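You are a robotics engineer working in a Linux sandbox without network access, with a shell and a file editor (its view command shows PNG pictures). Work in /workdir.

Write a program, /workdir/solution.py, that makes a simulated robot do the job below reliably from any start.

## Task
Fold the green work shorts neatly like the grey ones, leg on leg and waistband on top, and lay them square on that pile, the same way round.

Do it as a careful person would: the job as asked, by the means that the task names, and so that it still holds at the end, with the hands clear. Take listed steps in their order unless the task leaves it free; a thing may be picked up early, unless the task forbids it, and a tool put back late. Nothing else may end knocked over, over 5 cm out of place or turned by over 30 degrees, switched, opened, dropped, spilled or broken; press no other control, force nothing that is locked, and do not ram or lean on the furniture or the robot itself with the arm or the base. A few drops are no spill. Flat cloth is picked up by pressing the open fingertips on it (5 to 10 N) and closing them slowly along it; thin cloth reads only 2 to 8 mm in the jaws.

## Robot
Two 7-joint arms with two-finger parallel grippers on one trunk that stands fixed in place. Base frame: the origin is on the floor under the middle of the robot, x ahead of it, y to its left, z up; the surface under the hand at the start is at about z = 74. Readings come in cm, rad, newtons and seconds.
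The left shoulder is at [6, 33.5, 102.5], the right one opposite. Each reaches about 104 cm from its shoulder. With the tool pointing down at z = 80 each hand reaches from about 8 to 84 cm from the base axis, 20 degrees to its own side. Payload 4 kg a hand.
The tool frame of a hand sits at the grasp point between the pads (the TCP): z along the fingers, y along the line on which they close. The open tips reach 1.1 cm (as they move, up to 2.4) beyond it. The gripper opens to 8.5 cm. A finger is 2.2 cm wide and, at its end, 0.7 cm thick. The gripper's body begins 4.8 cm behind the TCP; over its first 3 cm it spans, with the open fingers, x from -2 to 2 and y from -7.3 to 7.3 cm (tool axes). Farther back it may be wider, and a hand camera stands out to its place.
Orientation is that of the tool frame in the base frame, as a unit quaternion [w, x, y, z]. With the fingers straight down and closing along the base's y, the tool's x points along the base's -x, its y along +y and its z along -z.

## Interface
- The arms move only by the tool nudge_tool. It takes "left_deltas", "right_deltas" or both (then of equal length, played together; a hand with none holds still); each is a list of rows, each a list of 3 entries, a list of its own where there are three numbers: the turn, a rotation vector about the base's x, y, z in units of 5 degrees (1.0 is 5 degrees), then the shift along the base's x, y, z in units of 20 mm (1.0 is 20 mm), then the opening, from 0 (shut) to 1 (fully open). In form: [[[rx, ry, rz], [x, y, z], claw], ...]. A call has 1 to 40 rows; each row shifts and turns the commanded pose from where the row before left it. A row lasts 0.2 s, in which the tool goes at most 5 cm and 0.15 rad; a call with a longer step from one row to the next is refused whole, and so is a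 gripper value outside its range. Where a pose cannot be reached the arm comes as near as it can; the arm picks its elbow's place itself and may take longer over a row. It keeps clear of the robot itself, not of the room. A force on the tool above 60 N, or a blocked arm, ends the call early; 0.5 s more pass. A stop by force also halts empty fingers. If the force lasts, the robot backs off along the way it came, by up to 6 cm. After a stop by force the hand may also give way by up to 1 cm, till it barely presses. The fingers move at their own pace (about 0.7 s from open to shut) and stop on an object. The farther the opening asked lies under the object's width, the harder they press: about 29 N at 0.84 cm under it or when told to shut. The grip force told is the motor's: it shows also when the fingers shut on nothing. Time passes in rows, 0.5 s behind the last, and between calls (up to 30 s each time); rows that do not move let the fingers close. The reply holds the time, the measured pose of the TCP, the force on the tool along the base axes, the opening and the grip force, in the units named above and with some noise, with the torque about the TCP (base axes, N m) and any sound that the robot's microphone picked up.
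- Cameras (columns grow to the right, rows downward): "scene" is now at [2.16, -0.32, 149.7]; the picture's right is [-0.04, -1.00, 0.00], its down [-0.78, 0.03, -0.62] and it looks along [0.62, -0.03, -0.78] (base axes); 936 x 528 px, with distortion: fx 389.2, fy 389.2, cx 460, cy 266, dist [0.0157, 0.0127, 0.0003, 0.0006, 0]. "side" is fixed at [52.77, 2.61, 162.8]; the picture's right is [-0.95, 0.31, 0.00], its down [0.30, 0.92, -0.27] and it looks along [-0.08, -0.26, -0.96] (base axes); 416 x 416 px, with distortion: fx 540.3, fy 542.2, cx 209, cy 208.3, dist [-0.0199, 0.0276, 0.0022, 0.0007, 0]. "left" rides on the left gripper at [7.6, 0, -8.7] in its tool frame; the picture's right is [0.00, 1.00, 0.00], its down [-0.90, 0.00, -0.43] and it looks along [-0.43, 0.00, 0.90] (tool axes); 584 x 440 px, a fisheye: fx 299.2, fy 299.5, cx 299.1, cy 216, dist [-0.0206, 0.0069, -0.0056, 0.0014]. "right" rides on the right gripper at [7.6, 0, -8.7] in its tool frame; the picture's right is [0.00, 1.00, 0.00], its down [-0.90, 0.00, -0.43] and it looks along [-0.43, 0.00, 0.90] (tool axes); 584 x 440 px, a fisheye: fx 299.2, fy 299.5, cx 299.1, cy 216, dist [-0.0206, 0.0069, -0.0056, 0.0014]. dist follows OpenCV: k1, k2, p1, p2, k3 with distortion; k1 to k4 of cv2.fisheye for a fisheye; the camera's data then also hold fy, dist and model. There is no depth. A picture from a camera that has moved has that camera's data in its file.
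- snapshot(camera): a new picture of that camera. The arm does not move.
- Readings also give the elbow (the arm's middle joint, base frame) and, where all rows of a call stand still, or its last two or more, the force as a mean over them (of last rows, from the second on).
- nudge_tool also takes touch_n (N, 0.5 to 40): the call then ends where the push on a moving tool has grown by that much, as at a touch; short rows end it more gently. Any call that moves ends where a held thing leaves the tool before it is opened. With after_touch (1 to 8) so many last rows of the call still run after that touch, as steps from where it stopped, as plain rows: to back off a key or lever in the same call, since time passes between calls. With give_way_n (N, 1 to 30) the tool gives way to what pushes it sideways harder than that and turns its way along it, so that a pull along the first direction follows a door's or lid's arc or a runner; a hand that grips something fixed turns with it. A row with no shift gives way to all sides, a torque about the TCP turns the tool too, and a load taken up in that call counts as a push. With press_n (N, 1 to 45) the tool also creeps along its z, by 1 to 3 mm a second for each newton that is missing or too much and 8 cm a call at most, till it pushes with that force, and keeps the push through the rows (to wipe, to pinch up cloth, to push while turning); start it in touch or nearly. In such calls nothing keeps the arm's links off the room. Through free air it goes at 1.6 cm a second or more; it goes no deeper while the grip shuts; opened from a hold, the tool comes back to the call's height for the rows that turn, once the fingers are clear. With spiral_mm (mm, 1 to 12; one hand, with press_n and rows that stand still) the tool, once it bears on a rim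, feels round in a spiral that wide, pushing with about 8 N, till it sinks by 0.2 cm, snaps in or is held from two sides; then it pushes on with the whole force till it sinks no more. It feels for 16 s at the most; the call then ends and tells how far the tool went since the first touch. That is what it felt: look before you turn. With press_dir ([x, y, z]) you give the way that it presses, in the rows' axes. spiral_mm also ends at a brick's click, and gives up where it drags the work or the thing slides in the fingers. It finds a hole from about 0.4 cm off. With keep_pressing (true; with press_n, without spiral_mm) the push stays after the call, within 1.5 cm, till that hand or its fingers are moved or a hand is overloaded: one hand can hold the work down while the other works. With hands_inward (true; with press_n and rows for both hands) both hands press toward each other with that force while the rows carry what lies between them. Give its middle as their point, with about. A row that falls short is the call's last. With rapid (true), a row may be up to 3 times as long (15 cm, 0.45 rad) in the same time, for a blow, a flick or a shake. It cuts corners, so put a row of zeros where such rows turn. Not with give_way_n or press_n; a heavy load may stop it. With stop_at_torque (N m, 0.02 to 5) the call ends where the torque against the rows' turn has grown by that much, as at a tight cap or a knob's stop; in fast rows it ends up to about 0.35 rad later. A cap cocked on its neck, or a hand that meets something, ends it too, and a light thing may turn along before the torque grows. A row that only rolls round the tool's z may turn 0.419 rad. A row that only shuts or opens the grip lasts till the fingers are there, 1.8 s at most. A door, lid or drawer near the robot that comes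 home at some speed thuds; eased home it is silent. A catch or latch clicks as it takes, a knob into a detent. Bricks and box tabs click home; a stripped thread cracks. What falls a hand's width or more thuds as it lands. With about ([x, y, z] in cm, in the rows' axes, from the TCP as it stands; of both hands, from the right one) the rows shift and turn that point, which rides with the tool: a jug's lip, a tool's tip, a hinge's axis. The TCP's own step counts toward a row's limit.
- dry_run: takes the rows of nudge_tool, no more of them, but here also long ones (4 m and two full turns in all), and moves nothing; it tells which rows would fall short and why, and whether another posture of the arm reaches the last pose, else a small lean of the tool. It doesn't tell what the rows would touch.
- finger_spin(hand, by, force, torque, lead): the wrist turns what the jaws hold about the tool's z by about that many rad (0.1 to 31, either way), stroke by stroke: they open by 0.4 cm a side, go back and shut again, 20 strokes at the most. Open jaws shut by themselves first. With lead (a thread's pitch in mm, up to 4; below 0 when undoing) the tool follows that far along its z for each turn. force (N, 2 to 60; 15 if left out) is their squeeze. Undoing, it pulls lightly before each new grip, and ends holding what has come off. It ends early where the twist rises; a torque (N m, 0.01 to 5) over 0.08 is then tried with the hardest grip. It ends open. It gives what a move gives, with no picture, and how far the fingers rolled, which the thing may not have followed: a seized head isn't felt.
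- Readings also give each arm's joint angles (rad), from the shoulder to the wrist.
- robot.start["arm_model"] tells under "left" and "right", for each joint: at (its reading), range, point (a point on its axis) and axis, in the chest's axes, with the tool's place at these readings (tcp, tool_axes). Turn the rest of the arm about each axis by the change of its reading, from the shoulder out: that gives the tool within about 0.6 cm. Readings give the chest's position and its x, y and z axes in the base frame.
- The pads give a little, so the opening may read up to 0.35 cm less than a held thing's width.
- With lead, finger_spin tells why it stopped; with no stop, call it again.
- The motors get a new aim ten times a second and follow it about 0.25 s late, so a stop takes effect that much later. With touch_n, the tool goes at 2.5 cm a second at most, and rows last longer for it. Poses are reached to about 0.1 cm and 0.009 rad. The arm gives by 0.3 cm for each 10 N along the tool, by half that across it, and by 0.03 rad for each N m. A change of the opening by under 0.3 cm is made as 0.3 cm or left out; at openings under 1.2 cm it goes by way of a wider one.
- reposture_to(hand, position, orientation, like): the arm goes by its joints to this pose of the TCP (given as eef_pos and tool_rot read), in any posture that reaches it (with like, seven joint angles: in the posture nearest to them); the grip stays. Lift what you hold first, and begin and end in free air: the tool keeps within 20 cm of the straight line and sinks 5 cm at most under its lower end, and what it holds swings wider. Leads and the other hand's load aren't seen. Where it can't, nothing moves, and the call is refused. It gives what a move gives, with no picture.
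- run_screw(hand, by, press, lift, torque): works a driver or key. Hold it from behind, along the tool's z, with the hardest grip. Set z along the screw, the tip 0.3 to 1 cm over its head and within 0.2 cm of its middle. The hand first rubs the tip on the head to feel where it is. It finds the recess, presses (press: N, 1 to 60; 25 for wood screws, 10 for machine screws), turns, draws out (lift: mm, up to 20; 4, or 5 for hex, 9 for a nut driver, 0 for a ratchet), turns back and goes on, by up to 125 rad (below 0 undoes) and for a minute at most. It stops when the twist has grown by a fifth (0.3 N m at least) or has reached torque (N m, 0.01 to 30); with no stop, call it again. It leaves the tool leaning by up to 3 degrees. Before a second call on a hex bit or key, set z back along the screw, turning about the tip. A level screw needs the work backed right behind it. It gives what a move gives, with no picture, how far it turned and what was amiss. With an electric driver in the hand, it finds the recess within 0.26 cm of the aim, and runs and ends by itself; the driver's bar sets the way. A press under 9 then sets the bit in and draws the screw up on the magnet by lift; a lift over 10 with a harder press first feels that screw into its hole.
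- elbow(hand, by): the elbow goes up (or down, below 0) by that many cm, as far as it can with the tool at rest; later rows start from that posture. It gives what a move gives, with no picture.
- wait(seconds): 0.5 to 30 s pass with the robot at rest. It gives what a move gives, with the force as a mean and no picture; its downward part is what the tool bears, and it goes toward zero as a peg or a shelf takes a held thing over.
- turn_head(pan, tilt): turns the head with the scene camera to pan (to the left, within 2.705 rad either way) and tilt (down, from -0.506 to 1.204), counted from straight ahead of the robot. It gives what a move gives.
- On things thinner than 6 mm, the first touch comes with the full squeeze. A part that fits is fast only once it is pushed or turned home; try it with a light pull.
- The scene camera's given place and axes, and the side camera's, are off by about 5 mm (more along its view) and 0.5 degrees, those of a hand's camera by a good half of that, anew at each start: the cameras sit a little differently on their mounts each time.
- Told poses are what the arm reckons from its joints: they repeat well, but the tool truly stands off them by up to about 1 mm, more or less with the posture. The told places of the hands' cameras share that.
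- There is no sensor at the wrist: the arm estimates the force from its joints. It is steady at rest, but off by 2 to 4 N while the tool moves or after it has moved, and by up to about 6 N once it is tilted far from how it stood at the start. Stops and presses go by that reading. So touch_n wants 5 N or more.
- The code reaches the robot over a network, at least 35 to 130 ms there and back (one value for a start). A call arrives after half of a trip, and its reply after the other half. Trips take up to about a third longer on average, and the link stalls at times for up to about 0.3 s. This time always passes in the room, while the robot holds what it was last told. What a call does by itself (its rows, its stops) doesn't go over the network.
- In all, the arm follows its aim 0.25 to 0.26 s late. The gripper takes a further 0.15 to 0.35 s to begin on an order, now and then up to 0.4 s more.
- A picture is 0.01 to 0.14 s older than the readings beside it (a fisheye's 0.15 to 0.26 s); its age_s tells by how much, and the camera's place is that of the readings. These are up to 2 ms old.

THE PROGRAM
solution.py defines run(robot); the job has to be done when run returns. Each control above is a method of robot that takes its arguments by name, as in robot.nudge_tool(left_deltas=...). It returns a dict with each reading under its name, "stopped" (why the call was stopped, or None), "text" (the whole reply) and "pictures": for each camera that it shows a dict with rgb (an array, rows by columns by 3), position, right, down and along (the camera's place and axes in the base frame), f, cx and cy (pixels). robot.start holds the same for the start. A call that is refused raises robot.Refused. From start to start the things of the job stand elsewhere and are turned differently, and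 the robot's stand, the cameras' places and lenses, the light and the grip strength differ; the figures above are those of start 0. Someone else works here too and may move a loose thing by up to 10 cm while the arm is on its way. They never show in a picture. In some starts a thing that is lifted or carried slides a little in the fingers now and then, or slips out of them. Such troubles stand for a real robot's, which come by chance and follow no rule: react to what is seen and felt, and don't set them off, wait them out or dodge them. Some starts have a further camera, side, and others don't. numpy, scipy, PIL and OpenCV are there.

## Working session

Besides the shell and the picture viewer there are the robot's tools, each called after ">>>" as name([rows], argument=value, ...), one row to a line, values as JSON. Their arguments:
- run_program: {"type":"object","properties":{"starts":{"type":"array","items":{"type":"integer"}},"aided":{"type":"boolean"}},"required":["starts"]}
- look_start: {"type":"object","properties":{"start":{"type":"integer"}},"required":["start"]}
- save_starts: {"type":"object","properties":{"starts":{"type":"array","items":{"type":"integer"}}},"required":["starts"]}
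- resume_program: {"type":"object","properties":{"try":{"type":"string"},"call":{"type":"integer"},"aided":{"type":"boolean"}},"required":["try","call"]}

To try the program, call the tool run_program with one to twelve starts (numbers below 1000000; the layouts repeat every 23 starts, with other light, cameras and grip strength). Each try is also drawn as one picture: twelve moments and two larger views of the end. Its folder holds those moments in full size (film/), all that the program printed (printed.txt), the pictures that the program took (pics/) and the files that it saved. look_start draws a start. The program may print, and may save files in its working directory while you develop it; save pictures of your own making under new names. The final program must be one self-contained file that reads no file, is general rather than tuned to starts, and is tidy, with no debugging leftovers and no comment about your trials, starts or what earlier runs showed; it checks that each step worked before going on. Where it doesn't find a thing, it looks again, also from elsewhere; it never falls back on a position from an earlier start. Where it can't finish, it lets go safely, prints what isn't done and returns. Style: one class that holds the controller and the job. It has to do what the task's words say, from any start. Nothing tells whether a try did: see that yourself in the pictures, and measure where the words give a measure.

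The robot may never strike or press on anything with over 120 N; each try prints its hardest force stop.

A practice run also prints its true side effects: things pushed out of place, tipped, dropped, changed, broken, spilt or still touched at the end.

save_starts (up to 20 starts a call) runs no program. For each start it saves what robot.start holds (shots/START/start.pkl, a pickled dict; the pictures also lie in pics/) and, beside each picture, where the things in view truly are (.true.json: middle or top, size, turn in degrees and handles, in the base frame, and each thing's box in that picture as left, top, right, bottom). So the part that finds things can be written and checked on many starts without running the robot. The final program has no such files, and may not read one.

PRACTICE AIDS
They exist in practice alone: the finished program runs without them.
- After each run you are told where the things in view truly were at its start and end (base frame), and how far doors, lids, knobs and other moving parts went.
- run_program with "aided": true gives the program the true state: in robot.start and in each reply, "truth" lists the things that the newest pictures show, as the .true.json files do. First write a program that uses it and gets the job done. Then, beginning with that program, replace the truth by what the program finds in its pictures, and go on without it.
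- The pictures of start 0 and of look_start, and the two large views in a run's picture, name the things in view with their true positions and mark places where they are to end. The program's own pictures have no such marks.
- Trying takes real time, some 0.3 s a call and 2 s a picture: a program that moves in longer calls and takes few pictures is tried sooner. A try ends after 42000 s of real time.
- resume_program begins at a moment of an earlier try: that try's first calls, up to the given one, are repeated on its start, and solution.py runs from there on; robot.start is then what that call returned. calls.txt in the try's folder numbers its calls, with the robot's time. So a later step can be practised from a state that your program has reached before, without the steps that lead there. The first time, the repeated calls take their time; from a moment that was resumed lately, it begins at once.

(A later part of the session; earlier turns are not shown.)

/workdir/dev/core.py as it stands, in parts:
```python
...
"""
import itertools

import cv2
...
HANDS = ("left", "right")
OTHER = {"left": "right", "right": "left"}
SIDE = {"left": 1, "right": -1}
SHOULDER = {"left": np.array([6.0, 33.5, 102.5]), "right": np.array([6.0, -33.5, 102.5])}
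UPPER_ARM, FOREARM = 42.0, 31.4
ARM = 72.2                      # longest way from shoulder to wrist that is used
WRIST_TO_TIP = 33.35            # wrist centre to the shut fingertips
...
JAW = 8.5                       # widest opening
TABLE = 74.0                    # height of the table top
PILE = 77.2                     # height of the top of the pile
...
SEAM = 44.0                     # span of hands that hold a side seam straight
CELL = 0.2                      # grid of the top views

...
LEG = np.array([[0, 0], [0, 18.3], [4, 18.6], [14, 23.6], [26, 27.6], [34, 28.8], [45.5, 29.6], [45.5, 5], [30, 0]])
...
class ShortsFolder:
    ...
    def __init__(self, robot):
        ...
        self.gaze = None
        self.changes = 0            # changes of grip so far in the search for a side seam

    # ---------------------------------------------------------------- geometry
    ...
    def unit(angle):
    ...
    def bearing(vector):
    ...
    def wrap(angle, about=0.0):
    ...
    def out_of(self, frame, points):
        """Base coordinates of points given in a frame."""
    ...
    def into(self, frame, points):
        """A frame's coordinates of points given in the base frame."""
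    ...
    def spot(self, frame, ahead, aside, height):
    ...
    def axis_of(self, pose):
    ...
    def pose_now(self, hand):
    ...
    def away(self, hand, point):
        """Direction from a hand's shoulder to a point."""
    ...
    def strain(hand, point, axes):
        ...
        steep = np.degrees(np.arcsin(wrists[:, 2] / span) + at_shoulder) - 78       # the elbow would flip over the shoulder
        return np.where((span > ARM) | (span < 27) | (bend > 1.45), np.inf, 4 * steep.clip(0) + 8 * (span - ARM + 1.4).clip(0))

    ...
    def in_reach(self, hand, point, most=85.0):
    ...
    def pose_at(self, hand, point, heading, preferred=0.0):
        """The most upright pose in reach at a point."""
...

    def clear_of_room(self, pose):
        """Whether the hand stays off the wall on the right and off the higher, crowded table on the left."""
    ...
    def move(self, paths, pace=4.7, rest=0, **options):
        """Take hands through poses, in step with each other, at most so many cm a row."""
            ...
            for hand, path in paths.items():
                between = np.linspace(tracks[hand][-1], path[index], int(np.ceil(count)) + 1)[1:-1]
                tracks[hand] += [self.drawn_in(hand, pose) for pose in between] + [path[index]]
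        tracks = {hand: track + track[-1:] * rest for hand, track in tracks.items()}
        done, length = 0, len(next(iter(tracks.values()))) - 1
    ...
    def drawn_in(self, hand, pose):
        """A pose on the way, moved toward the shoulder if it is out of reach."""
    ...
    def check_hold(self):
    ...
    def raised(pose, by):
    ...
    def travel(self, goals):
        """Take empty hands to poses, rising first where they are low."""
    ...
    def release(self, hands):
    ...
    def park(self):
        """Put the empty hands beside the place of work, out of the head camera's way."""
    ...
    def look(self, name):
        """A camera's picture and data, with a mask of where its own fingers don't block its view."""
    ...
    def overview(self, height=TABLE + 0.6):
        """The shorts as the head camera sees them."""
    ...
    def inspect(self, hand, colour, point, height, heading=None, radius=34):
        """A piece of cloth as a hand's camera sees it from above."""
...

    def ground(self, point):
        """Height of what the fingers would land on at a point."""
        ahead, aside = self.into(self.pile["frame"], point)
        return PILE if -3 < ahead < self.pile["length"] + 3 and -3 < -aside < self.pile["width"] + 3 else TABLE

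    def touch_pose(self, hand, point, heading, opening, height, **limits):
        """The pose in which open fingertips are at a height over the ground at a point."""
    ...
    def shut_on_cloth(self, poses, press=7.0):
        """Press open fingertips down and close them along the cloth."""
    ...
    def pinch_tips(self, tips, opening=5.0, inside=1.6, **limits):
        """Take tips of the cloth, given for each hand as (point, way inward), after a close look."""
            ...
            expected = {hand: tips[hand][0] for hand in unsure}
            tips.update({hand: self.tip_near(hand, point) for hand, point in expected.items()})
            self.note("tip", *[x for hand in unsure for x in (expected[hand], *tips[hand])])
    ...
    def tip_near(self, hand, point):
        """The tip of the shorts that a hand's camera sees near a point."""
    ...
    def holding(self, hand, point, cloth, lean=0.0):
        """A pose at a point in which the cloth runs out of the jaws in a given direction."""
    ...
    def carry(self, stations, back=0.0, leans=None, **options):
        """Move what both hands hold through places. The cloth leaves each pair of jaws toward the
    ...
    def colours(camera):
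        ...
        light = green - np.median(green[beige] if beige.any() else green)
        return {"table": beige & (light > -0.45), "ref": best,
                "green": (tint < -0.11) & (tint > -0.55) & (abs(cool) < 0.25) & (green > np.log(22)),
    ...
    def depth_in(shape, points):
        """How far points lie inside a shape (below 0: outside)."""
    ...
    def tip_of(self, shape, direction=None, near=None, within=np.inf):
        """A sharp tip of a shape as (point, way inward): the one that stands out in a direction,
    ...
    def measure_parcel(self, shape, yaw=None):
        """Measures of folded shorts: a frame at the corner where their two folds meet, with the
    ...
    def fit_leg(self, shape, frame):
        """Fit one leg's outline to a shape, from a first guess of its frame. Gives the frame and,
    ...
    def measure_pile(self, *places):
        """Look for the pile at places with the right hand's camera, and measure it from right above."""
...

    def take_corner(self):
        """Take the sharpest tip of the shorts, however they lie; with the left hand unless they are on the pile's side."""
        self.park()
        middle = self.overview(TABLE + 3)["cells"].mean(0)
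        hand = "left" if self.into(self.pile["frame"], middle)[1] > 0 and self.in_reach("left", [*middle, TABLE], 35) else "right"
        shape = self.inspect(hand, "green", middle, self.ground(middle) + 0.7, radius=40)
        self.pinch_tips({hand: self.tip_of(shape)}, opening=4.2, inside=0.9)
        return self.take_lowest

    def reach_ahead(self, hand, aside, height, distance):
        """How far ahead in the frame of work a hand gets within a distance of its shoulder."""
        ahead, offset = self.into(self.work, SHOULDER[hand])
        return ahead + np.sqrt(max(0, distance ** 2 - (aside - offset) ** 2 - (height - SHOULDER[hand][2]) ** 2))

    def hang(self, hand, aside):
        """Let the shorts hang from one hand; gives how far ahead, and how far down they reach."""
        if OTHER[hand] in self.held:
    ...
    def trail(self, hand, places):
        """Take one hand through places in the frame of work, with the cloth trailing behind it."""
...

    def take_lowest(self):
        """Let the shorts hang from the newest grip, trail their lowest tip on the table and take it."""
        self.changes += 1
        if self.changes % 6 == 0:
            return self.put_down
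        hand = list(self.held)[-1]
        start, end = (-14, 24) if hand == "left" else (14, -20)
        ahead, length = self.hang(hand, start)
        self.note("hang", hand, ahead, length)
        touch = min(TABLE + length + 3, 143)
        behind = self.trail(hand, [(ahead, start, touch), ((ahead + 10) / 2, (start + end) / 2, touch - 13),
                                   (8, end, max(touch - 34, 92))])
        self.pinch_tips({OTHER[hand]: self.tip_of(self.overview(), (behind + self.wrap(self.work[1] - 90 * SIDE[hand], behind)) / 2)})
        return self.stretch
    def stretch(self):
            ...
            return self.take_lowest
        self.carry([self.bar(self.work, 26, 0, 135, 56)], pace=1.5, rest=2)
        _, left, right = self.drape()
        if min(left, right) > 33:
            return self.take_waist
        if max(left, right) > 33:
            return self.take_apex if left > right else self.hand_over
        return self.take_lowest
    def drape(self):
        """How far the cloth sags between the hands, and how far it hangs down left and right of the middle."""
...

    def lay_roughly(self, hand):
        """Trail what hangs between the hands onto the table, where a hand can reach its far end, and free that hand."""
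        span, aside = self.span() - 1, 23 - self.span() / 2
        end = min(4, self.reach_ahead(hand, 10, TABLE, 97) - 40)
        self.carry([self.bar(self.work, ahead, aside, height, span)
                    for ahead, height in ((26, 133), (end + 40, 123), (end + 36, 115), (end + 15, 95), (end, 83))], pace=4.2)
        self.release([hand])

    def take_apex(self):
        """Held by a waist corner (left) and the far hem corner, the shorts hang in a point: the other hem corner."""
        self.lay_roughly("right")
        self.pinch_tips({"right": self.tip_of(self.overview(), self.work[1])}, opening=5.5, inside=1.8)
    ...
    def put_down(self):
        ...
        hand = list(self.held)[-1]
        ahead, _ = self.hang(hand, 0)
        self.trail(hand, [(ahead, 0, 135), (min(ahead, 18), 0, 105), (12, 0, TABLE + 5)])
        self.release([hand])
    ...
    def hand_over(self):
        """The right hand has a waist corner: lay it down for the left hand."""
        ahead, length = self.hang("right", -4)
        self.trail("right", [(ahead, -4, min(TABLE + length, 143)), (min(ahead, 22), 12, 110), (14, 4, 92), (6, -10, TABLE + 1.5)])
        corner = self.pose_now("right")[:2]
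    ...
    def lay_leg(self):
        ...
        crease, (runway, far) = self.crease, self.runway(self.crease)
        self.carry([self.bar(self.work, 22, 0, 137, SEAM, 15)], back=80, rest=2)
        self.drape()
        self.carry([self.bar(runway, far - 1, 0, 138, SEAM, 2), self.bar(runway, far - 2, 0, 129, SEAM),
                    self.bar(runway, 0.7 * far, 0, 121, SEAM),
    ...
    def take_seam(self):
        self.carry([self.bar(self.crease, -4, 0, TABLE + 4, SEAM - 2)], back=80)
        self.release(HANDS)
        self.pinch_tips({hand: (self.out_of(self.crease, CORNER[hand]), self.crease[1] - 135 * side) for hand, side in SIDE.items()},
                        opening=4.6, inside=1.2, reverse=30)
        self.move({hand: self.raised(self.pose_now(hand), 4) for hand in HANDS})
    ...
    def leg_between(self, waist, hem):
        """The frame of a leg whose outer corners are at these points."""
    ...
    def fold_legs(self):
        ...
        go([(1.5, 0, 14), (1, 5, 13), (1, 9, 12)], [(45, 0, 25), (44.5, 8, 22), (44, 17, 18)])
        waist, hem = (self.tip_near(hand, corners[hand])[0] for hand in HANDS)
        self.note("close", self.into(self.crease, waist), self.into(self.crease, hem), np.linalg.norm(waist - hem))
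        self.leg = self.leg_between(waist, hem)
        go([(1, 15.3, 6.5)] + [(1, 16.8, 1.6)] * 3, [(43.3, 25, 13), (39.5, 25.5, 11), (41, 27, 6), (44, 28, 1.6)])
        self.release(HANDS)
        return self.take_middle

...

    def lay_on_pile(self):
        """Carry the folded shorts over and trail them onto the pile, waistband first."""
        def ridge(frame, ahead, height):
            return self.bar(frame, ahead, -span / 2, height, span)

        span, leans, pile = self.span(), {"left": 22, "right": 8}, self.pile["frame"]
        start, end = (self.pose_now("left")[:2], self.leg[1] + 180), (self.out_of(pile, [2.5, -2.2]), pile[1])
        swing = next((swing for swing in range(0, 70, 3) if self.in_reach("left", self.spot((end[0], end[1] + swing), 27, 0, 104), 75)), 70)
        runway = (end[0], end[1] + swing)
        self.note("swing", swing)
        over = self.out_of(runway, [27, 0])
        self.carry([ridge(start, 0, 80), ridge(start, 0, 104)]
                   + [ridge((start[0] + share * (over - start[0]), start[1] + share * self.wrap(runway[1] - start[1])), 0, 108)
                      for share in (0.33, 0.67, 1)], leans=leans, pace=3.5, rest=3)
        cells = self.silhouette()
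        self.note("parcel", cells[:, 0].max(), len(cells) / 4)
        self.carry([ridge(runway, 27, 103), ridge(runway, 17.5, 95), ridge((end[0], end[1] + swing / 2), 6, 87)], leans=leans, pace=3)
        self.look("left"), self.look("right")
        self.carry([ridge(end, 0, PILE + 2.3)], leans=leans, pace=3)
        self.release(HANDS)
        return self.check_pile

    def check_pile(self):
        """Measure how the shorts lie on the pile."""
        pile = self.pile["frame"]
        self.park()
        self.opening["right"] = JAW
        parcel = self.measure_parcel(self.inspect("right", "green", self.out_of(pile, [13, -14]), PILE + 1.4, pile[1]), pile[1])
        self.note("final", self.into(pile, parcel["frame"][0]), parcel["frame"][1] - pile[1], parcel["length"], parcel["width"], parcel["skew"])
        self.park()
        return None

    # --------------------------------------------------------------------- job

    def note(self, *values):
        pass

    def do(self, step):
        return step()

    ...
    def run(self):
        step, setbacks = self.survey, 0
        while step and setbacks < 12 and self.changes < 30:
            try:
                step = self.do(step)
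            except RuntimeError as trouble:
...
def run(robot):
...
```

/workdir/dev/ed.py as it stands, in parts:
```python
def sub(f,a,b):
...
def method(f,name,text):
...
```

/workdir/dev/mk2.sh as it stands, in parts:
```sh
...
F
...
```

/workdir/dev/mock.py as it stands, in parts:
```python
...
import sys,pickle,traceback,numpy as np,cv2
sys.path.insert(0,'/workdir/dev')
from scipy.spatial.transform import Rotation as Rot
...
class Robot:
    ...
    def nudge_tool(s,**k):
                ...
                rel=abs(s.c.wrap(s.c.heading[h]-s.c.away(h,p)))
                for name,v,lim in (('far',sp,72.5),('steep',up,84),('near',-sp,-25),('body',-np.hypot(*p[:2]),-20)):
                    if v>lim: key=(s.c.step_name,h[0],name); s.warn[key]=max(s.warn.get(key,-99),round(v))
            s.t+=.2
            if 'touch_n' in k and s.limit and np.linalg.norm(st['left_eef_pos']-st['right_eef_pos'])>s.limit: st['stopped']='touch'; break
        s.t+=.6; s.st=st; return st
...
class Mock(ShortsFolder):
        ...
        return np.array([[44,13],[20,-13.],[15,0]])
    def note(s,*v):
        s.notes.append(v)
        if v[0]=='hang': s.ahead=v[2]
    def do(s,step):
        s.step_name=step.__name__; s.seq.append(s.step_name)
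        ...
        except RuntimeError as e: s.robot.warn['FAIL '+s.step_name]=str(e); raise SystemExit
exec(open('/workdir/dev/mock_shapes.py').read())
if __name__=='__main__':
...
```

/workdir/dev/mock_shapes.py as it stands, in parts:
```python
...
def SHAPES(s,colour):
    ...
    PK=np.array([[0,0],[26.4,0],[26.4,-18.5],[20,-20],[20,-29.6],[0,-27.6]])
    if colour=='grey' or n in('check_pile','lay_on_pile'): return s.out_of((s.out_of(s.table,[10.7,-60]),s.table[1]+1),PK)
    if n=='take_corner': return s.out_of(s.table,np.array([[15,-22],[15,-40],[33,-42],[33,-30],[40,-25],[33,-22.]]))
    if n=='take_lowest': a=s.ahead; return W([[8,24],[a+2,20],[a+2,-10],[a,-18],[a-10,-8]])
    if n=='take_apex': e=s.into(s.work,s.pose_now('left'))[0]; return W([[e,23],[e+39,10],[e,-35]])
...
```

```bash
cd /workdir && cp -r dev/src dev/src_v2 && cat > /tmp/e.py <<'P'
import sys; sys.path.insert(0,'/workdir/dev')
from ed import *
sub('h',"ARM = 72.2 ","ARM = 72.7 ")
sub('m',"(span - ARM + 1.4)","(span - ARM + 1.9)")
sub('h',"        self.changes = 0            # changes of grip so far in the search for a side seam\n",
"        self.tries = collections.Counter()      # how often each step has been begun\n")
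sub('h',"import itertools\n","import collections\nimport itertools\n")
sub('s',' "ref": best,','')
sub('m','''    def clear_of_room(self, pose):''','''    def gap_between(self, poses):
        """The least distance between the centre lines of the two arms, with their elbows up."""
        lines = []
        for hand, pose in poses.items():
            shoulder, wrist = SHOULDER[hand], pose[:3] - WRIST_TO_TIP * self.axis_of(pose)
            span = np.linalg.norm(wrist - shoulder)
            pitch = (np.arcsin((wrist[2] - shoulder[2]) / span)
                     + np.arccos(min(1, (span ** 2 + UPPER_ARM ** 2 - FOREARM ** 2) / (2 * span * UPPER_ARM))))
            elbow = shoulder + UPPER_ARM * np.array([*np.cos(pitch) * self.unit(self.away(hand, wrist)), np.sin(pitch)])
            lines.append(np.vstack([np.linspace(a, b, 12) for a, b in ((shoulder, elbow), (elbow, wrist), (wrist, pose[:3]))]))
        return cKDTree(lines[0]).query(lines[1])[0].min()

    def clear_of_room(self, pose):''')
method('m','ground','''
    def ground(self, point, margin=3.0):
        """Height of what the fingers would land on at a point."""
        ahead, aside = self.into(self.pile["frame"], point) * [1, -1]
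        return PILE if -margin < ahead < self.pile["length"] + margin and -margin < aside < self.pile["width"] + margin else TABLE
''')
sub('m','def ground(self, point, margin=3.0)','def ground(self, point)')
sub('m','''        ahead, aside = self.into(self.pile["frame"], point) * [1, -1]
        return PILE if -margin < ahead < self.pile["length"] + margin and -margin < aside < self.pile["width"] + margin else TABLE''',
'''        ahead, aside = self.into(self.pile["frame"], point)
        return PILE if -3 < ahead < self.pile["length"] + 3 and -3 < -aside < self.pile["width"] + 3 else TABLE''')
method('p','take_corner','''
    def take_corner(self):
        """Take the sharpest tip of the shorts that is easy to get at, however they lie; with the
        left hand unless they are on the pile's side. Later tries go deeper into the cloth."""
        self.park()
        middle = self.overview(TABLE + 3)["cells"].mean(0)
        hand = "left" if self.into(self.pile["frame"], middle)[1] > 0 and self.in_reach("left", [*middle, TABLE], 35) else "right"
        shape = self.inspect(hand, "green", middle, self.ground(middle) + 0.7, radius=40)
        ahead, aside = self.into(self.table, shape["edge"]).T
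        easy = (ahead > 2) & (aside < -7) & (np.linalg.norm(shape["edge"] - SHOULDER[hand][:2], axis=1) < 96)
        if easy.any():
            shape["edge"] = shape["edge"][easy]
        deeper = 2 if self.ground(middle) == PILE else (self.tries["take_corner"] - 1) % 3
        self.pinch_tips({hand: self.tip_of(shape)}, opening=4.2 + deeper, inside=0.9 + 1.5 * deeper)
        return self.take_lowest
''')
method('p','reach_ahead','')
method('p','hang','''
    def hang(self, hand, wanted):
        """Let the shorts hang from one hand over the place in the frame of work that is nearest to
        the wanted one and in reach of both hands; gives that place and how far down they hang."""
        def cost(place):
            own, other = (np.linalg.norm(self.out_of(self.work, place) - SHOULDER[name][:2]) for name in (hand, OTHER[hand]))
            return np.linalg.norm(np.subtract(place, wanted)) + 20 * max(0, own - 90, other - 90)

        if OTHER[hand] in self.held:
            self.release([OTHER[hand]])
        self.park()
        now, place = self.pose_now(hand), min(itertools.product(range(0, 33, 2), range(-14, 13, 2)), key=cost)
        top = self.holding(hand, self.spot(self.work, *place, 146), self.work[1] - 90 * SIDE[hand])
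        rise = self.pose_at(hand, [*(now[:2] + top[:2]) / 2, max(now[2] + 5, 108)], now[3])
        self.move({hand: [self.pose_at(hand, now[:3] + [0, 0, 5], now[3]), rise, top] if now[2] < 120 else top}, rest=2)
        return place, self.silhouette()[:, 0].max()
''')
method('p','take_lowest','''
    def take_lowest(self):
        """Let the shorts hang from the newest grip, trail their lowest tip on the table and take it."""
        if self.tries["take_lowest"] % 6 == 0:
            return self.put_down
        hand = list(self.held)[-1]
        (ahead, start), length = self.hang(hand, (32, -14 * SIDE[hand]))
        end, touch = min(start + 38 * SIDE[hand], 27), min(TABLE + length + 3, 143)
        behind = self.trail(hand, [(ahead, start, touch), ((ahead + 10) / 2, (start + end) / 2, touch - 13),
                                   (8, end, max(touch - 34, 92))])
        self.pinch_tips({OTHER[hand]: self.tip_of(self.overview(), (behind + self.wrap(self.work[1] - 90 * SIDE[hand], behind)) / 2)})
        return self.stretch
''')
sub('p','''        self.carry([self.bar(self.work, 26, 0, 135, 56)], pace=1.5, rest=2)
        _, left, right = self.drape()
        if min(left, right) > 33:''','''        self.carry([self.bar(self.work, 26, 0, 135, min(SEAM - 2 + sag, 55))], pace=1.5, rest=2)
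        sag, left, right = self.drape()
        if sag < 3:
            return self.take_lowest
        if min(left, right) > 33:''')
sub('p',"        if max(left, right) > 33:\n","        if max(left, right) > 37:\n")
method('p','lay_roughly','''
    def lay_roughly(self, hand):
        """Trail what hangs between the hands onto the table, where a hand can reach its far end, and free that hand."""
        span, nearest = self.span() - 2, 8 - self.into(self.table, self.work[0])[0]
        end, yaw = min(((self.out_of(self.work, [ahead, 23]), self.work[1] - slant)
                        for slant in range(0, 50, 5) for ahead in np.linspace(4, nearest, 4)),
                       key=lambda frame: max(97, np.linalg.norm(self.spot(frame, 40, -13, TABLE) - SHOULDER[hand])))
        self.carry([self.bar((end, yaw + share * (self.work[1] - yaw)), ahead, -span / 2, height, span)
                    for share, ahead, height in ((0, 30, 133), (0, 40, 123), (0, 36, 115), (0.5, 15, 95), (1, 0, 83))], pace=4.2)
        self.release([hand])
''')
sub('p','''        ahead, _ = self.hang(hand, 0)
        self.trail(hand, [(ahead, 0, 135), (min(ahead, 18), 0, 105), (12, 0, TABLE + 5)])''','''        place, _ = self.hang(hand, (24, 0))
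        self.trail(hand, [(*place, 135), (10, 4, TABLE + 5)])''')
sub('p','''        ahead, length = self.hang("right", -4)
        self.trail("right", [(ahead, -4, min(TABLE + length, 143)), (min(ahead, 22), 12, 110), (14, 4, 92), (6, -10, TABLE + 1.5)])''',
'''        (ahead, aside), length = self.hang("right", (32, -4))
        self.trail("right", [(ahead, aside, min(TABLE + length, 143)), (min(ahead, 22), 12, 110), (14, 4, 92), (6, -8, TABLE + 1.5)])''')

sub('f','''        self.carry([self.bar(self.work, 22, 0, 137, SEAM, 15)], back=80, rest=2)
        self.drape()
''','''        self.carry([self.bar(self.work, 22, 0, 137, SEAM, 15)], back=80, rest=4)
''')
sub('f','''        waist, hem = (self.tip_near(hand, corners[hand])[0] for hand in HANDS)
        self.note("close", self.into(self.crease, waist), self.into(self.crease, hem), np.linalg.norm(waist - hem))
        self.leg = self.leg_between(waist, hem)
''','''        shapes = {hand: self.close_view(hand, corners[hand], 30) for hand in HANDS}
        waist, hem = (self.tip_of(shapes[hand], near=corners[hand], within=12)[0] for hand in HANDS)
        self.leg = self.leg_between(waist, hem)
        hem_line = self.depth_in(shapes["right"], self.out_of(self.leg, np.linspace(LEG[6], LEG[7], 7)[1:5]))
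        self.note("close", self.into(self.crease, waist), self.into(self.crease, hem), np.linalg.norm(waist - hem), hem_line)
        if np.linalg.norm(waist - hem) < SEAM + 1 or hem_line.min() < -2.2:
            print("The lower leg doesn't lie flat.")
            return self.lay_again if self.tries["lay_again"] % 3 else self.stretch
''')
method('m','tip_near','''
    def close_view(self, hand, point, radius):
        """The part of the shorts that a hand's camera sees around a point."""
        shape = self.shape_of(self.look(hand), "green", point, radius, self.ground(point) + 0.6)
        if shape is None:
            raise RuntimeError("the cloth is not where it was")
        return shape
''')
sub('m','self.tip_near(hand, point) for hand','self.tip_of(self.close_view(hand, point, 18), near=point, within=11) for hand')
method('f','take_middle','''
    def check_legs(self):
        """See whether the legs lie on each other; if not, lift the upper one again."""
        self.park()
        self.measure_pile(self.out_of(self.pile["frame"], [12, -13]))
        shape = self.inspect("right", "green", self.out_of(self.leg, [24, 14]), TABLE + 0.7, self.leg[1] + 90)
        self.leg, depths = self.fit_leg(shape, self.leg)
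        self.note("half", shape["area"], *[np.array([depth.min(), depth.max()]) for depth in depths])
        misfit = abs(np.hstack(depths)).max()
        if misfit < 2.3:
            return self.take_middle
        print("The legs don't lie evenly on each other.")
        if misfit > 8:
            return self.take_corner
        self.pinch_tips({"left": (self.out_of(self.leg, LEG[1]), self.leg[1] - 45), "right": (self.out_of(self.leg, LEG[6]), self.leg[1] - 135)},
                        opening=4.0, inside=3.0, reverse=30)
        return self.stretch

    def take_middle(self):
        """Pinch both legs at each end of the line of the second fold; lifted there, they hang folded.
        The left hand turns and leans as far as it must to keep out of the right arm's way."""
        down, outward, options = self.pile["length"] - 1.0, self.leg[1] + 90, []
        right = self.touch_pose("right", self.out_of(self.leg, [down, 25.0]), outward, WIDE, 1.0, give=25)
        for turn, lean in itertools.product(range(0, 61, 10), (20, 35, 50)):
            with contextlib.suppress(RuntimeError):
                left = self.touch_pose("left", self.out_of(self.leg, [down, INSET]), outward - turn, WIDE, 1.0, give=0, preferred=lean, reverse=99)
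                options.append((turn + 0.7 * lean + 10 * max(0, 19 - self.gap_between({"left": left, "right": right})), left))
        if not options:
            raise RuntimeError("the left hand cannot get at the fold")
        poses = {"left": min(options, key=lambda option: option[0])[1], "right": right}
        self.note("middle", self.wrap(poses["left"][3] - outward), np.linalg.norm(poses["left"][4:]), self.gap_between(poses))
        self.opening.update(left=WIDE, right=WIDE)
        for hand in reversed(HANDS):
            self.travel({hand: self.raised(poses[hand], 6)})
        self.shut_on_cloth(poses, 8.0)
        self.held = {hand: outward + 90 * (SIDE[hand] - 1) - pose[3] for hand, pose in poses.items()}
        self.check_hold()
        return self.lay_on_pile
''')
sub('f','''        self.release(HANDS)
        return self.take_middle
''','''        self.release(HANDS)
        return self.check_legs
''')
sub('h',"import collections\n","import collections\nimport contextlib\n")
sub('h',"CELL = 0.2 ","WIDE = 8.0                      # opening from which a pinch gathers both legs\nINSET = 2.3                     # way from the centre fold to the left hand's pinch\nCELL = 0.2 ")
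method('f','lay_on_pile','''
    def lay_on_pile(self):
        """Carry the folded shorts over and trail them onto the pile, waistband first; where the
        pile is far from the left arm, they come in on a curve."""
        def ridge(frame, ahead, height):
            return self.bar(frame, ahead, -span / 2, height, span)

        left, right = (self.pose_now(hand)[:2] for hand in HANDS)
        span, pile = self.span() - 1, self.pile["frame"]
        start, corner = (left, self.bearing(left - right) - 90), self.out_of(pile, [WIDE / 2 - 0.5, -INSET - 0.5])
        toward = -self.unit(self.away("left", corner))
        corner = corner + toward * next((way for way in np.arange(0, 3, 0.25) if self.in_reach("left", [*corner + way * toward, PILE + 2.3])), 3)
        swing = next((swing for swing in range(0, 60, 2) if self.in_reach("left", self.spot((corner, pile[1] + swing), 23.5, 0, 102))), 60)
        runway = (corner, pile[1] + swing)
        self.note("swing", swing, self.into(pile, corner))
        over = self.out_of(runway, [25, 0])
        self.carry([ridge(start, 0, 77)], leans={hand: np.linalg.norm(self.pose_now(hand)[4:]) for hand in HANDS})
        self.carry([ridge(start, 0, 88), ridge(start, 0, 102)]
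                   + [ridge((left + share * (over - left), start[1] + share * self.wrap(runway[1] - start[1])), 0, 106)
                      for share in (0.33, 0.67, 1)], leans={"left": 50, "right": 8}, pace=3.5, rest=3)
        cells = self.silhouette()
        self.note("parcel", cells[:, 0].max(), len(cells) / 4)
        if cells[:, 0].max() > self.pile["length"] + 5:
            raise RuntimeError("the fold has fallen open")
        self.carry([ridge(runway, 25, 101.5), ridge(runway, 16, 93.7), ridge((corner, pile[1] + swing / 2), 6, 87),
                    ridge((corner, pile[1]), 0, PILE + 2.3)], leans={"left": 30, "right": 8}, pace=3)
        self.release(HANDS)
        return self.check_pile
''')
method('f','check_pile','''
    def check_pile(self):
        """Measure how the shorts lie on the pile; begin again if they aren't square on it."""
        pile = self.pile["frame"]
        self.park()
        self.opening["right"] = JAW
        shape = self.inspect("right", "green", self.out_of(pile, [13, -14]), PILE + 1.2, pile[1])
        parcel = self.measure_parcel(shape, pile[1])
        outline, own = self.into(pile, shape["edge"]), self.into(parcel["frame"], shape["edge"])
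        edges = np.array([outline.min(0) - [0, -self.pile["width"] - 0.5], outline.max(0) - [self.pile["length"] + 1, 0.3]])
        sticking_out = max(-own[:, 0].min(), own[:, 1].max(), own[:, 0].max() - parcel["length"])
        self.note("final", self.into(pile, parcel["frame"][0]), parcel["frame"][1] - pile[1], parcel["length"], parcel["width"], parcel["skew"],
                  "edges", edges, "out", sticking_out, shape["area"])
        if abs(edges).max() > 2.3 or abs(edges[1] - edges[0]).max() > 2.4 or sticking_out > 1.5 or abs(parcel["skew"]) > 7:
            raise RuntimeError("the shorts don't lie square on the pile")
        return None
''')
sub('j','''        while step and setbacks < 12 and self.changes < 30:
            try:
''','''        while step and setbacks < 12 and sum(self.tries.values()) < 100:
            self.tries[step.__name__] += 1
            try:
''')
P
python /tmp/e.py && python - <<'P'
import re
s=open('/workdir/dev/mock.py').read()
s=s.replace("""            s.t+=.2
""","""            s.t+=.2
            old=s.c.reading; s.c.reading=st; gp=s.c.gap_between({h:s.c.pose_now(h) for h in HANDS}); s.c.reading=old
            if gp<17: key=(s.c.step_name,'gap'); s.warn[key]=min(s.warn.get(key,99),round(gp))
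""").replace("('far',sp,72.5)","('far',sp,73.0)").replace("('steep',up,84)","('steep',up,88)")
s=s.replace("        if v[0]=='hang': s.ahead=v[2]\n","")
s=s.replace("    def note(s,*v):","    def hang(s,*a): r=super().hang(*a); s.place=r[0]; s.notes.append(('hang',r[0])); return r\n    def note(s,*v):")
open('/workdir/dev/mock.py','w').write(s)
open('/workdir/dev/mock_shapes.py','w').write('''SHOW=('work','hang','middle','swing')
def SHAPES(s,colour):
    n=s.step_name; W=lambda P:s.out_of(s.work,np.array(P,float))
    PK=np.array([[0,0],[26.4,0],[26.4,-18.5],[20,-20],[20,-29.6],[0,-27.6]])
    if colour=='grey' or n in('check_pile','lay_on_pile'): return s.out_of((s.out_of(s.table,[10.7,-60]),s.table[1]+1),PK)
    if n=='take_corner': return s.out_of(s.table,np.array([[15,-22],[15,-40],[33,-42],[33,-30],[40,-25],[33,-22.]]))
    if n=='take_lowest': a,b=s.place; k=SIDE[list(s.held)[-1]]; return W([[8,24*k],[a+2,20*k],[a+2,b+4*k],[a,b-4*k],[a-10,b+6*k]])
    if n=='take_apex':
        e=s.into(s.work,s.pose_now('left'))[0]; return W([[e,23],s.into(s.work,s.apex),[e,-35]])
    return s.out_of((s.out_of(s.crease,[-3,22.75]),s.crease[1]-87),LEG)
_bar=Mock.bar
def bar(s,frame,ahead,aside,height,*a):
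    if height==123: s.apex=s.out_of(frame,[40,-13])
    return _bar(s,frame,ahead,aside,height,*a)
Mock.bar=bar
''')
P
bash dev/mk2.sh "dict(fails=3,until=420)" && python dev/mock.py
```

```text
0 t=139 check_pile [12, -34, 6, 53] [30, -14] [-20, 50, 20] [0, 4, -3] take_lowest.r.far=75
1 t=139 check_pile [15, -35, 12, 54] [28, -12] [-40, 35, 19] [0, 3, -3]
2 t=142 check_pile [20, -36, 20, 52] [26, -8] [-50, 50, 18] [0, 3, -3] take_middle.gap=16
3 t=138 check_pile [12, -34, 6, 56] [32, -14] [-20, 35, 20] [0, 4, -3] take_lowest.r.far=73
4 t=140 check_pile [23, -34, 6, 58] [32, -14] [-20, 35, 19] [0, 3, -3] take_lowest.r.far=74
5 t=139 check_pile [7, -32, 0, 51] [20, -14] [-30, 50, 15] [0, 4, -3] take_middle.l.near=-24 take_middle.gap=15 lay_on_pile.gap=9
6 t=137 check_pile [9, -33, 2, 51] [32, -14] [0, 20, 21] [0, 4, -3]
7 t=139 check_pile [12, -34, 6, 56] [32, -14] [-20, 50, 19] [0, 4, -3] take_lowest.r.far=74
8 t=141 check_pile [13, -34, 20, 43] [16, 0] [-60, 50, 18] [26, 3, -2] take_middle.gap=16
9 t=140 check_pile [13, -34, 6, 58] [32, -14] [-40, 35, 20] [0, 4, -3] take_lowest.r.far=74
10 t=141 check_pile [11, -34, 6, 52] [28, -10] [-40, 50, 20] [0, 3, -3]
11 t=139 check_pile [21, -34, 6, 57] [32, -14] [-30, 35, 20] [0, 4, -3]
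12 t=138 check_pile [11, -33, 4, 56] [32, -14] [-30, 35, 20] [0, 3, -3] take_corner.l.far=73 take_lowest.r.far=74
13 t=138 check_pile [19, -34, 6, 57] [32, -14] [-20, 35, 20] [0, 3, -3]
14 t=141 check_pile [22, -35, 14, 54] [32, -14] [-30, 50, 19] [0, 3, -3] turn_over.r.steep=89 lay_again.r.steep=89 take_middle.gap=17
15 t=137 check_pile [14, -34, 6, 55] [32, -14] [0, 35, 18] [0, 3, -3] take_middle.gap=17
16 t=140 check_pile [23, -33, 2, 59] [32, -14] [0, 20, 19] [0, 3, -3] stretch.l.steep=90
17 t=136 check_pile [13, -34, 6, 53] [32, -14] [0, 20, 18] [0, 3, -3] take_middle.gap=16
18 t=139 check_pile [10, -33, 0, 54] [26, -14] [-50, 35, 17] [0, 4, -3] stretch.l.steep=91 take_middle.gap=17 lay_on_pile.gap=11
19 t=140 check_pile [14, -36, 20, 46] [20, -4] [-50, 50, 20] [8, 4, -3]
20 t=140 check_pile [15, -36, 20, 49] [22, -8] [-40, 50, 19] [0, 4, -3] take_middle.gap=17
21 t=139 check_pile [14, -35, 18, 47] [22, -8] [-30, 50, 18] [0, 3, -3] take_middle.gap=16
22 t=140 check_pile [15, -35, 18, 49] [22, -4] [-60, 50, 21] [8, 4, -3] survey.r.steep=103
```

```bash
cd /workdir && python - <<'P'
import sys; sys.path.insert(0,'/workdir/dev')
from ed import *
sub('m','''                between = np.linspace(tracks[hand][-1], path[index], int(np.ceil(count)) + 1)[1:-1]
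                tracks[hand] += [self.drawn_in(hand, pose) for pose in between] + [path[index]]
''','''                tracks[hand] += [self.drawn_in(hand, pose) for pose in np.linspace(tracks[hand][-1], path[index], int(np.ceil(count)) + 1)[1:]]
''')
P
bash dev/mk2.sh "dict(fails=3,until=420)"; cat > dev/t_gap.py <<'P'
import sys; sys.path.insert(0,'/workdir/dev')
from mock import *
np.set_printoptions(suppress=True,precision=0,linewidth=200)
om=Mock.move
def mv(s,paths,**k):
    if s.step_name in sys.argv[1].split(','):
        P={h:np.atleast_2d(paths[h]) if h in paths else None for h in HANDS}; n=len([p for p in P.values() if p is not None][0])
        for i in range(n):
            q={h:P[h][i] if P[h] is not None else s.pose_now(h) for h in HANDS}
            print(s.step_name[:8],*[f"{q[h]} w{q[h][:3]-33.35*s.axis_of(q[h])}" for h in HANDS],round(s.gap_between(q)))
    om(s,paths,**k)
Mock.move=mv
for n in map(int,sys.argv[2:]):
    print('#',n); r=Robot(n); c=Mock(r); r.c=c; c.n=n; c.notes=[]; c.seq=[]; c.run()
P
python dev/t_gap.py take_middle,lay_on_pile 5 18 8
```

```text
# 5
take_mid [ 30.  60. 100.  48.  -3.  -4.] w[ 32.  62. 133.] [55. 22. 99. 36. 11. 13.] w[ 49.  15. 131.] 44
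take_mid [ 30.  60. 100.  48.  -3.  -4.] w[ 32.  62. 133.] [71. 35. 81. 36. 38. 28.] w[ 52.  20. 104.] 43
take_mid [ 30.  60. 100.  48.  -3.  -4.] w[ 32.  62. 133.] [71. 35. 81. 36. 38. 28.] w[ 52.  20. 104.] 43
take_mid [53. 21. 81.  6. 50.  5.] w[ 28.  19. 103.] [71. 35. 81. 36. 38. 28.] w[ 52.  20. 104.] 15
take_mid [53. 21. 75.  6. 50.  5.] w[28. 19. 97.] [71. 35. 75. 36. 38. 28.] w[52. 20. 98.] 15
lay_on_p [ 53.  21.  77.   6.  39. -10.] w[ 32.  27. 103.] [71. 34. 77. 36. 33. 34.] w[ 54.  16. 100.] 14
lay_on_p [ 53.  21.  88.   6.  43. -11.] w[ 31.  27. 112.] [71. 34. 88. 36. 30. 32.] w[ 55.  17. 112.] 16
lay_on_p [ 53.  21. 102.   6.  17.  -5.] w[ 43.  24. 134.] [ 71.  34. 102.  36.  35.  37.] w[ 53.  15. 123.] 9
lay_on_p [ 67.  19. 106. -24.  49. -11.] w[ 42.  25. 127.] [ 88.  21. 106.   6.  55.  37.] w[ 63.   4. 120.] 13
lay_on_p [ 81.  17. 106. -56.  49. -11.] w[ 56.  23. 127.] [101.   8. 106. -26.  74.  32.] w[ 70.  -5. 111.] 17
lay_on_p [ 95.  15. 106. -86.  49. -10.] w[ 70.  20. 127.] [107.  -3. 106. -56.  80.  24.] w[ 75. -13. 109.] 21
lay_on_p [ 95.  15. 102. -86.  44.  -9.] w[ 72.  20. 125.] [107.  -3. 102. -56.  78.  23.] w[ 75. -12. 107.] 21
lay_on_p [ 87.  10.  94. -86.  29.  -8.] w[ 71.  15. 123.] [ 99.  -8.  94. -56.  52.  14.] w[ 73. -15. 113.] 21
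lay_on_p [ 79.   4.  87. -86.  28. -11.] w[ 64.  11. 116.] [ 91. -14.  87. -56.  32.   8.] w[ 73. -18. 115.] 21
lay_on_p [ 74.   1.  80. -86.  27. -13.] w[ 59.   8. 108.] [ 86. -17.  80. -56.  21.   4.] w[ 75. -19. 111.] 21
# 18
take_mid [ 27.  50. 100.  39. -12.  -9.] w[ 33.  55. 132.] [ 55.  16. 100.  38.   8.   8.] w[ 50.  11. 132.] 45
take_mid [ 27.  50. 100.  39. -12.  -9.] w[ 33.  55. 132.] [69. 26. 81. 38. 23. 18.] w[ 57.  16. 110.] 45
take_mid [ 27.  50. 100.  39. -12.  -9.] w[ 33.  55. 132.] [69. 26. 81. 38. 23. 18.] w[ 57.  16. 110.] 45
take_mid [ 51.  12.  81. -12.  34.  -7.] w[ 33.  16. 108.] [69. 26. 81. 38. 23. 18.] w[ 57.  16. 110.] 17
take_mid [ 51.  12.  75. -12.  34.  -7.] w[ 33.  16. 102.] [69. 26. 75. 38. 23. 18.] w[ 57.  16. 104.] 17
lay_on_p [ 51.  12.  77. -12.  32. -15.] w[ 34.  20. 104.] [68. 25. 77. 38. 21. 20.] w[ 57.  14. 106.] 18
lay_on_p [ 51.  12.  88. -12.  42. -20.] w[ 29.  22. 111.] [68. 25. 88. 38. 22. 21.] w[ 56.  14. 117.] 19
lay_on_p [ 51.  12. 102. -12.  19.  -9.] w[ 41.  17. 133.] [ 68.  25. 102.  38.  27.  25.] w[ 54.  11. 129.] 11
lay_on_p [ 64.  10. 106. -42.  46. -19.] w[ 41.  20. 127.] [ 86.  13. 106.   8.  44.  26.] w[ 63.  -0. 127.] 15
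lay_on_p [ 77.   8. 106. -74.  47. -17.] w[ 53.  17. 127.] [ 97.  -1. 106. -24.  57.  21.] w[ 70. -10. 122.] 17
lay_on_p [  90.    6.  106. -104.   48.  -15.] w[ 66.  14. 127.] [103. -11. 106. -54.  65.  15.] w[ 73. -18. 119.] 20
lay_on_p [  90.    6.  102. -104.   39.  -13.] w[ 69.  13. 127.] [103. -11. 102. -54.  62.  14.] w[ 74. -18. 116.] 20
lay_on_p [  83.    1.   94. -104.   28.  -12.] w[ 68.   8. 123.] [ 96. -16.  94. -54.  41.   8.] w[ 74. -21. 118.] 21
lay_on_p [  75.   -5.   87. -104.   26.  -15.] w[ 60.   3. 116.] [ 88. -22.  87. -54.  24.   3.] w[ 74. -24. 117.] 21
lay_on_p [  70.   -8.   80. -104.   25.  -16.] w[ 56.   1. 108.] [ 83. -26.  80. -54.  13.   1.] w[ 75. -27. 112.] 22
# 8
take_mid [ 48.   4. 100. -35.  -0.   0.] w[ 48.   4. 133.] [ 48. -37. 100.  14.   0.  -0.] w[ 48. -37. 134.] 41
take_mid [ 48.   4. 100. -35.  -0.   0.] w[ 48.   4. 133.] [ 62. -35.  80.  14.   0.   0.] w[ 62. -35. 113.] 39
take_mid [ 48.   4. 100. -35.   0.   0.] w[ 48.   4. 133.] [ 62. -35.  80.  14.   0.  -0.] w[ 62. -35. 113.] 39
take_mid [ 40. -41.  81. -46.  35. -36.] w[ 22. -22. 103.] [ 62. -35.  80.  14.   0.  -0.] w[ 62. -35. 113.] 16
take_mid [ 40. -41.  75. -46.  35. -36.] w[ 22. -22.  97.] [ 62. -35.  74.  14.   0.   0.] w[ 62. -35. 107.] 18
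lay_on_p [ 40. -41.  77. -46.  21. -45.] w[ 29. -17.  98.] [ 61. -35.  77.  14.   0.  -0.] w[ 61. -35. 110.] 22
lay_on_p [ 40. -41.  88. -46.  21. -45.] w[ 29. -17. 109.] [ 61. -35.  88.  14.   8.  -0.] w[ 57. -35. 121.] 22
lay_on_p [ 40. -41. 102. -46.  21. -45.] w[ 29. -17. 123.] [ 61. -35. 102.  14.   8.  -0.] w[ 57. -35. 135.] 19
lay_on_p [ 46. -46. 106. -74.  23. -45.] w[ 35. -24. 127.] [ 67. -52. 106. -14.  12.  -4.] w[ 60. -50. 138.] 17
lay_on_p [  53.  -52.  106. -104.   30.  -54.] w[ 39. -26. 122.] [ 69. -67. 106. -44.  16.  -9.] w[ 60. -62. 138.] 21
lay_on_p [  58.  -58.  106. -132.   42.  -74.] w[ 42. -29. 109.] [ 65. -79. 106. -72.  17. -13.] w[ 55. -71. 137.] 21
lay_on_p [  59.  -58.  102. -132.   42.  -73.] w[ 43. -29. 105.] [ 66. -79. 102. -72.  16. -12.] w[ 57. -72. 133.] 21
lay_on_p [  51.  -61.   94. -132.   33.  -70.] w[ 37. -31. 101.] [ 57. -81.  94. -72.   6.  -5.] w[ 54. -78. 127.] 22
lay_on_p [  41.  -65.   87. -145.   27.  -74.] w[ 30. -34.  93.] [ 43. -87.  87. -85.   5.  -7.] w[ 41. -83. 120.] 22
lay_on_p [  35.  -66.   80. -158.   22.  -73.] w[ 26. -35.  88.] [ 32. -87.  80. -98.   4.  -7.] w[ 30. -83. 113.] 22
```

```bash
cd /workdir && python - <<'P'
import sys; sys.path.insert(0,'/workdir/dev')
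from ed import *
sub('f','''        self.carry([ridge(start, 0, 88), ridge(start, 0, 102)]
                   + [ridge((left + share * (over - left), start[1] + share * self.wrap(runway[1] - start[1])), 0, 106)
                      for share in (0.33, 0.67, 1)], leans={"left": 50, "right": 8}, pace=3.5, rest=3)
''','''        self.carry([ridge((left + share * (over - left), start[1] + share * self.wrap(runway[1] - start[1])), 0, height)
                    for share, height in ((0, 90), (0.2, 102), (0.5, 105), (0.75, 105), (1, 105))],
                   leans={"left": 50, "right": 8}, pace=3.5, rest=3)
''')
P
bash dev/mk2.sh "dict(fails=3,until=330)"; python dev/mock.py 5 18 8 22 2 0; cat > dev/t_fin.py <<'P'
import sys; sys.path.insert(0,'/workdir/dev')
from t_low import *
for f in sorted(g for a in sys.argv[1:] for k in ('check_pile','take_middle','check_legs') for g in glob.glob(f'runs/{a}/p*_right_{k}.pkl')):
    s=load(f); c=cam(s,f); s.park=lambda:0; s.measure_pile=lambda *a:0; s.pinch_tips=lambda *a,**k:0
    s.inspect=lambda hand,colour,point,height,heading=None,radius=34: s.shape_of(c,colour,point,radius,height)
    s.note=lambda *v:print(f[5:22],*[np.round(x,1).tolist() if isinstance(x,(float,np.ndarray,np.floating)) else x for x in v],end=' -> ')
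    if 'pile' not in f and (s.reading['right_eef_pos'][2]<97 or s.into(s.table,s.reading['right_eef_pos'])[1]<-55): continue
    try: r=s.check_pile() if 'pile' in f else s.check_legs(); print(r and r.__name__)
    except Exception as e: print(repr(e))
P
python dev/t_fin.py '049*' '05*' '06*'
```

```text
5 t=138 check_pile [7, -32, 0, 51] [20, -14] [-30, 50, 15] [0, 4, -3] take_middle.l.near=-24 take_middle.gap=15 lay_on_pile.gap=13
18 t=138 check_pile [10, -33, 0, 54] [26, -14] [-50, 35, 17] [0, 4, -3] stretch.l.steep=91 take_middle.gap=17 lay_on_pile.gap=15
8 t=141 check_pile [13, -34, 20, 43] [16, 0] [-60, 50, 18] [26, 3, -2] take_middle.gap=16
22 t=140 check_pile [15, -35, 18, 49] [22, -4] [-60, 50, 21] [8, 4, -3] survey.r.steep=103
2 t=141 check_pile [20, -36, 20, 52] [26, -8] [-50, 50, 18] [0, 3, -3] take_middle.gap=16
0 t=138 check_pile [12, -34, 6, 53] [30, -14] [-20, 50, 20] [0, 4, -3]
049_start1/p05_ri half 1096.0 [-0.3, 1.1] [-0.6, -0.2] [-0.1, 0.3] [-1.0, -0.0] [-1.0, 0.7] [-0.1, 0.2] [-2.4, 0.6] [-2.0, 1.3] [-1.8, 0.5] -> The legs don't lie evenly on each other.
stretch
049_start1/p08_ri final [-1.7, -1.0] 5.1 27.5 29.3 0.6 edges [[-1.6, 1.0], [-0.6, 0.8]] out 0.8 709.6 -> None
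056_start1/p04_ri half 1152.7 [0.3, 1.5] [0.6, 0.9] [-0.1, 0.4] [-0.6, 0.6] [-0.9, 0.3] [0.1, 0.3] [0.1, 0.8] [-0.6, 0.3] [-0.1, 0.8] -> take_middle
056_start1/p08_ri final [0.5, 0.6] -1.3 26.6 29.0 4.9 edges [[-0.0, 1.0], [-0.3, 1.1]] out 0.8 724.4 -> None
060_start16/p22_r half 1157.7 [0.1, 1.5] [0.7, 1.3] [-0.1, 0.2] [-0.4, 0.2] [-0.7, 0.7] [-0.1, 0.6] [-0.2, 1.2] [-0.2, 0.6] [-0.6, 0.9] -> take_middle
060_start16/p26_r final [-1.7, 1.7] 7.2 29.3 29.6 -12.0 edges [[-0.4, 3.6], [2.5, 6.0]] out 2.7 786.8 -> RuntimeError("the shorts don't lie square on the pile")
060_start22/p22_r half 1181.8 [0.2, 1.5] [-0.1, 1.0] [0.5, 1.1] [-0.6, 0.3] [-0.6, 0.6] [0.5, 1.1] [0.6, 1.2] [-0.7, 1.1] [-0.0, 0.6] -> take_middle
060_start22/p48_r half 1098.3 [-0.3, 1.1] [-0.4, 0.3] [-0.4, -0.2] [-0.8, -0.3] [-0.9, 0.2] [-0.1, 0.3] [-1.2, 2.5] [-2.1, -1.0] [-0.6, 0.4] -> The legs don't lie evenly on each other.
stretch
062_start16/p01_r half 1157.9 [0.0, 1.5] [0.7, 1.3] [-0.2, 0.3] [-0.3, 0.2] [-0.7, 0.7] [0.0, 0.7] [-0.2, 1.2] [-0.2, 0.4] [-0.4, 0.8] -> take_middle
062_start16/p07_r final [0.5, 0.9] -1.3 27.7 31.0 2.6 edges [[-0.4, -0.4], [0.6, 1.1]] out 0.7 766.5 -> None
063_start16/p01_r half 1160.6 [-0.1, 1.6] [0.7, 1.3] [-0.1, 0.4] [-0.3, 0.3] [-0.6, 0.7] [-0.0, 0.7] [-0.3, 1.2] [-0.2, 0.6] [-0.4, 0.8] -> take_middle
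063_start16/p07_r final [-3.0, 1.0] 10.9 31.1 30.9 -19.1 edges [[-1.4, 2.7], [2.0, 6.4]] out 2.4 826.6 -> RuntimeError("the shorts don't lie square on the pile")
```

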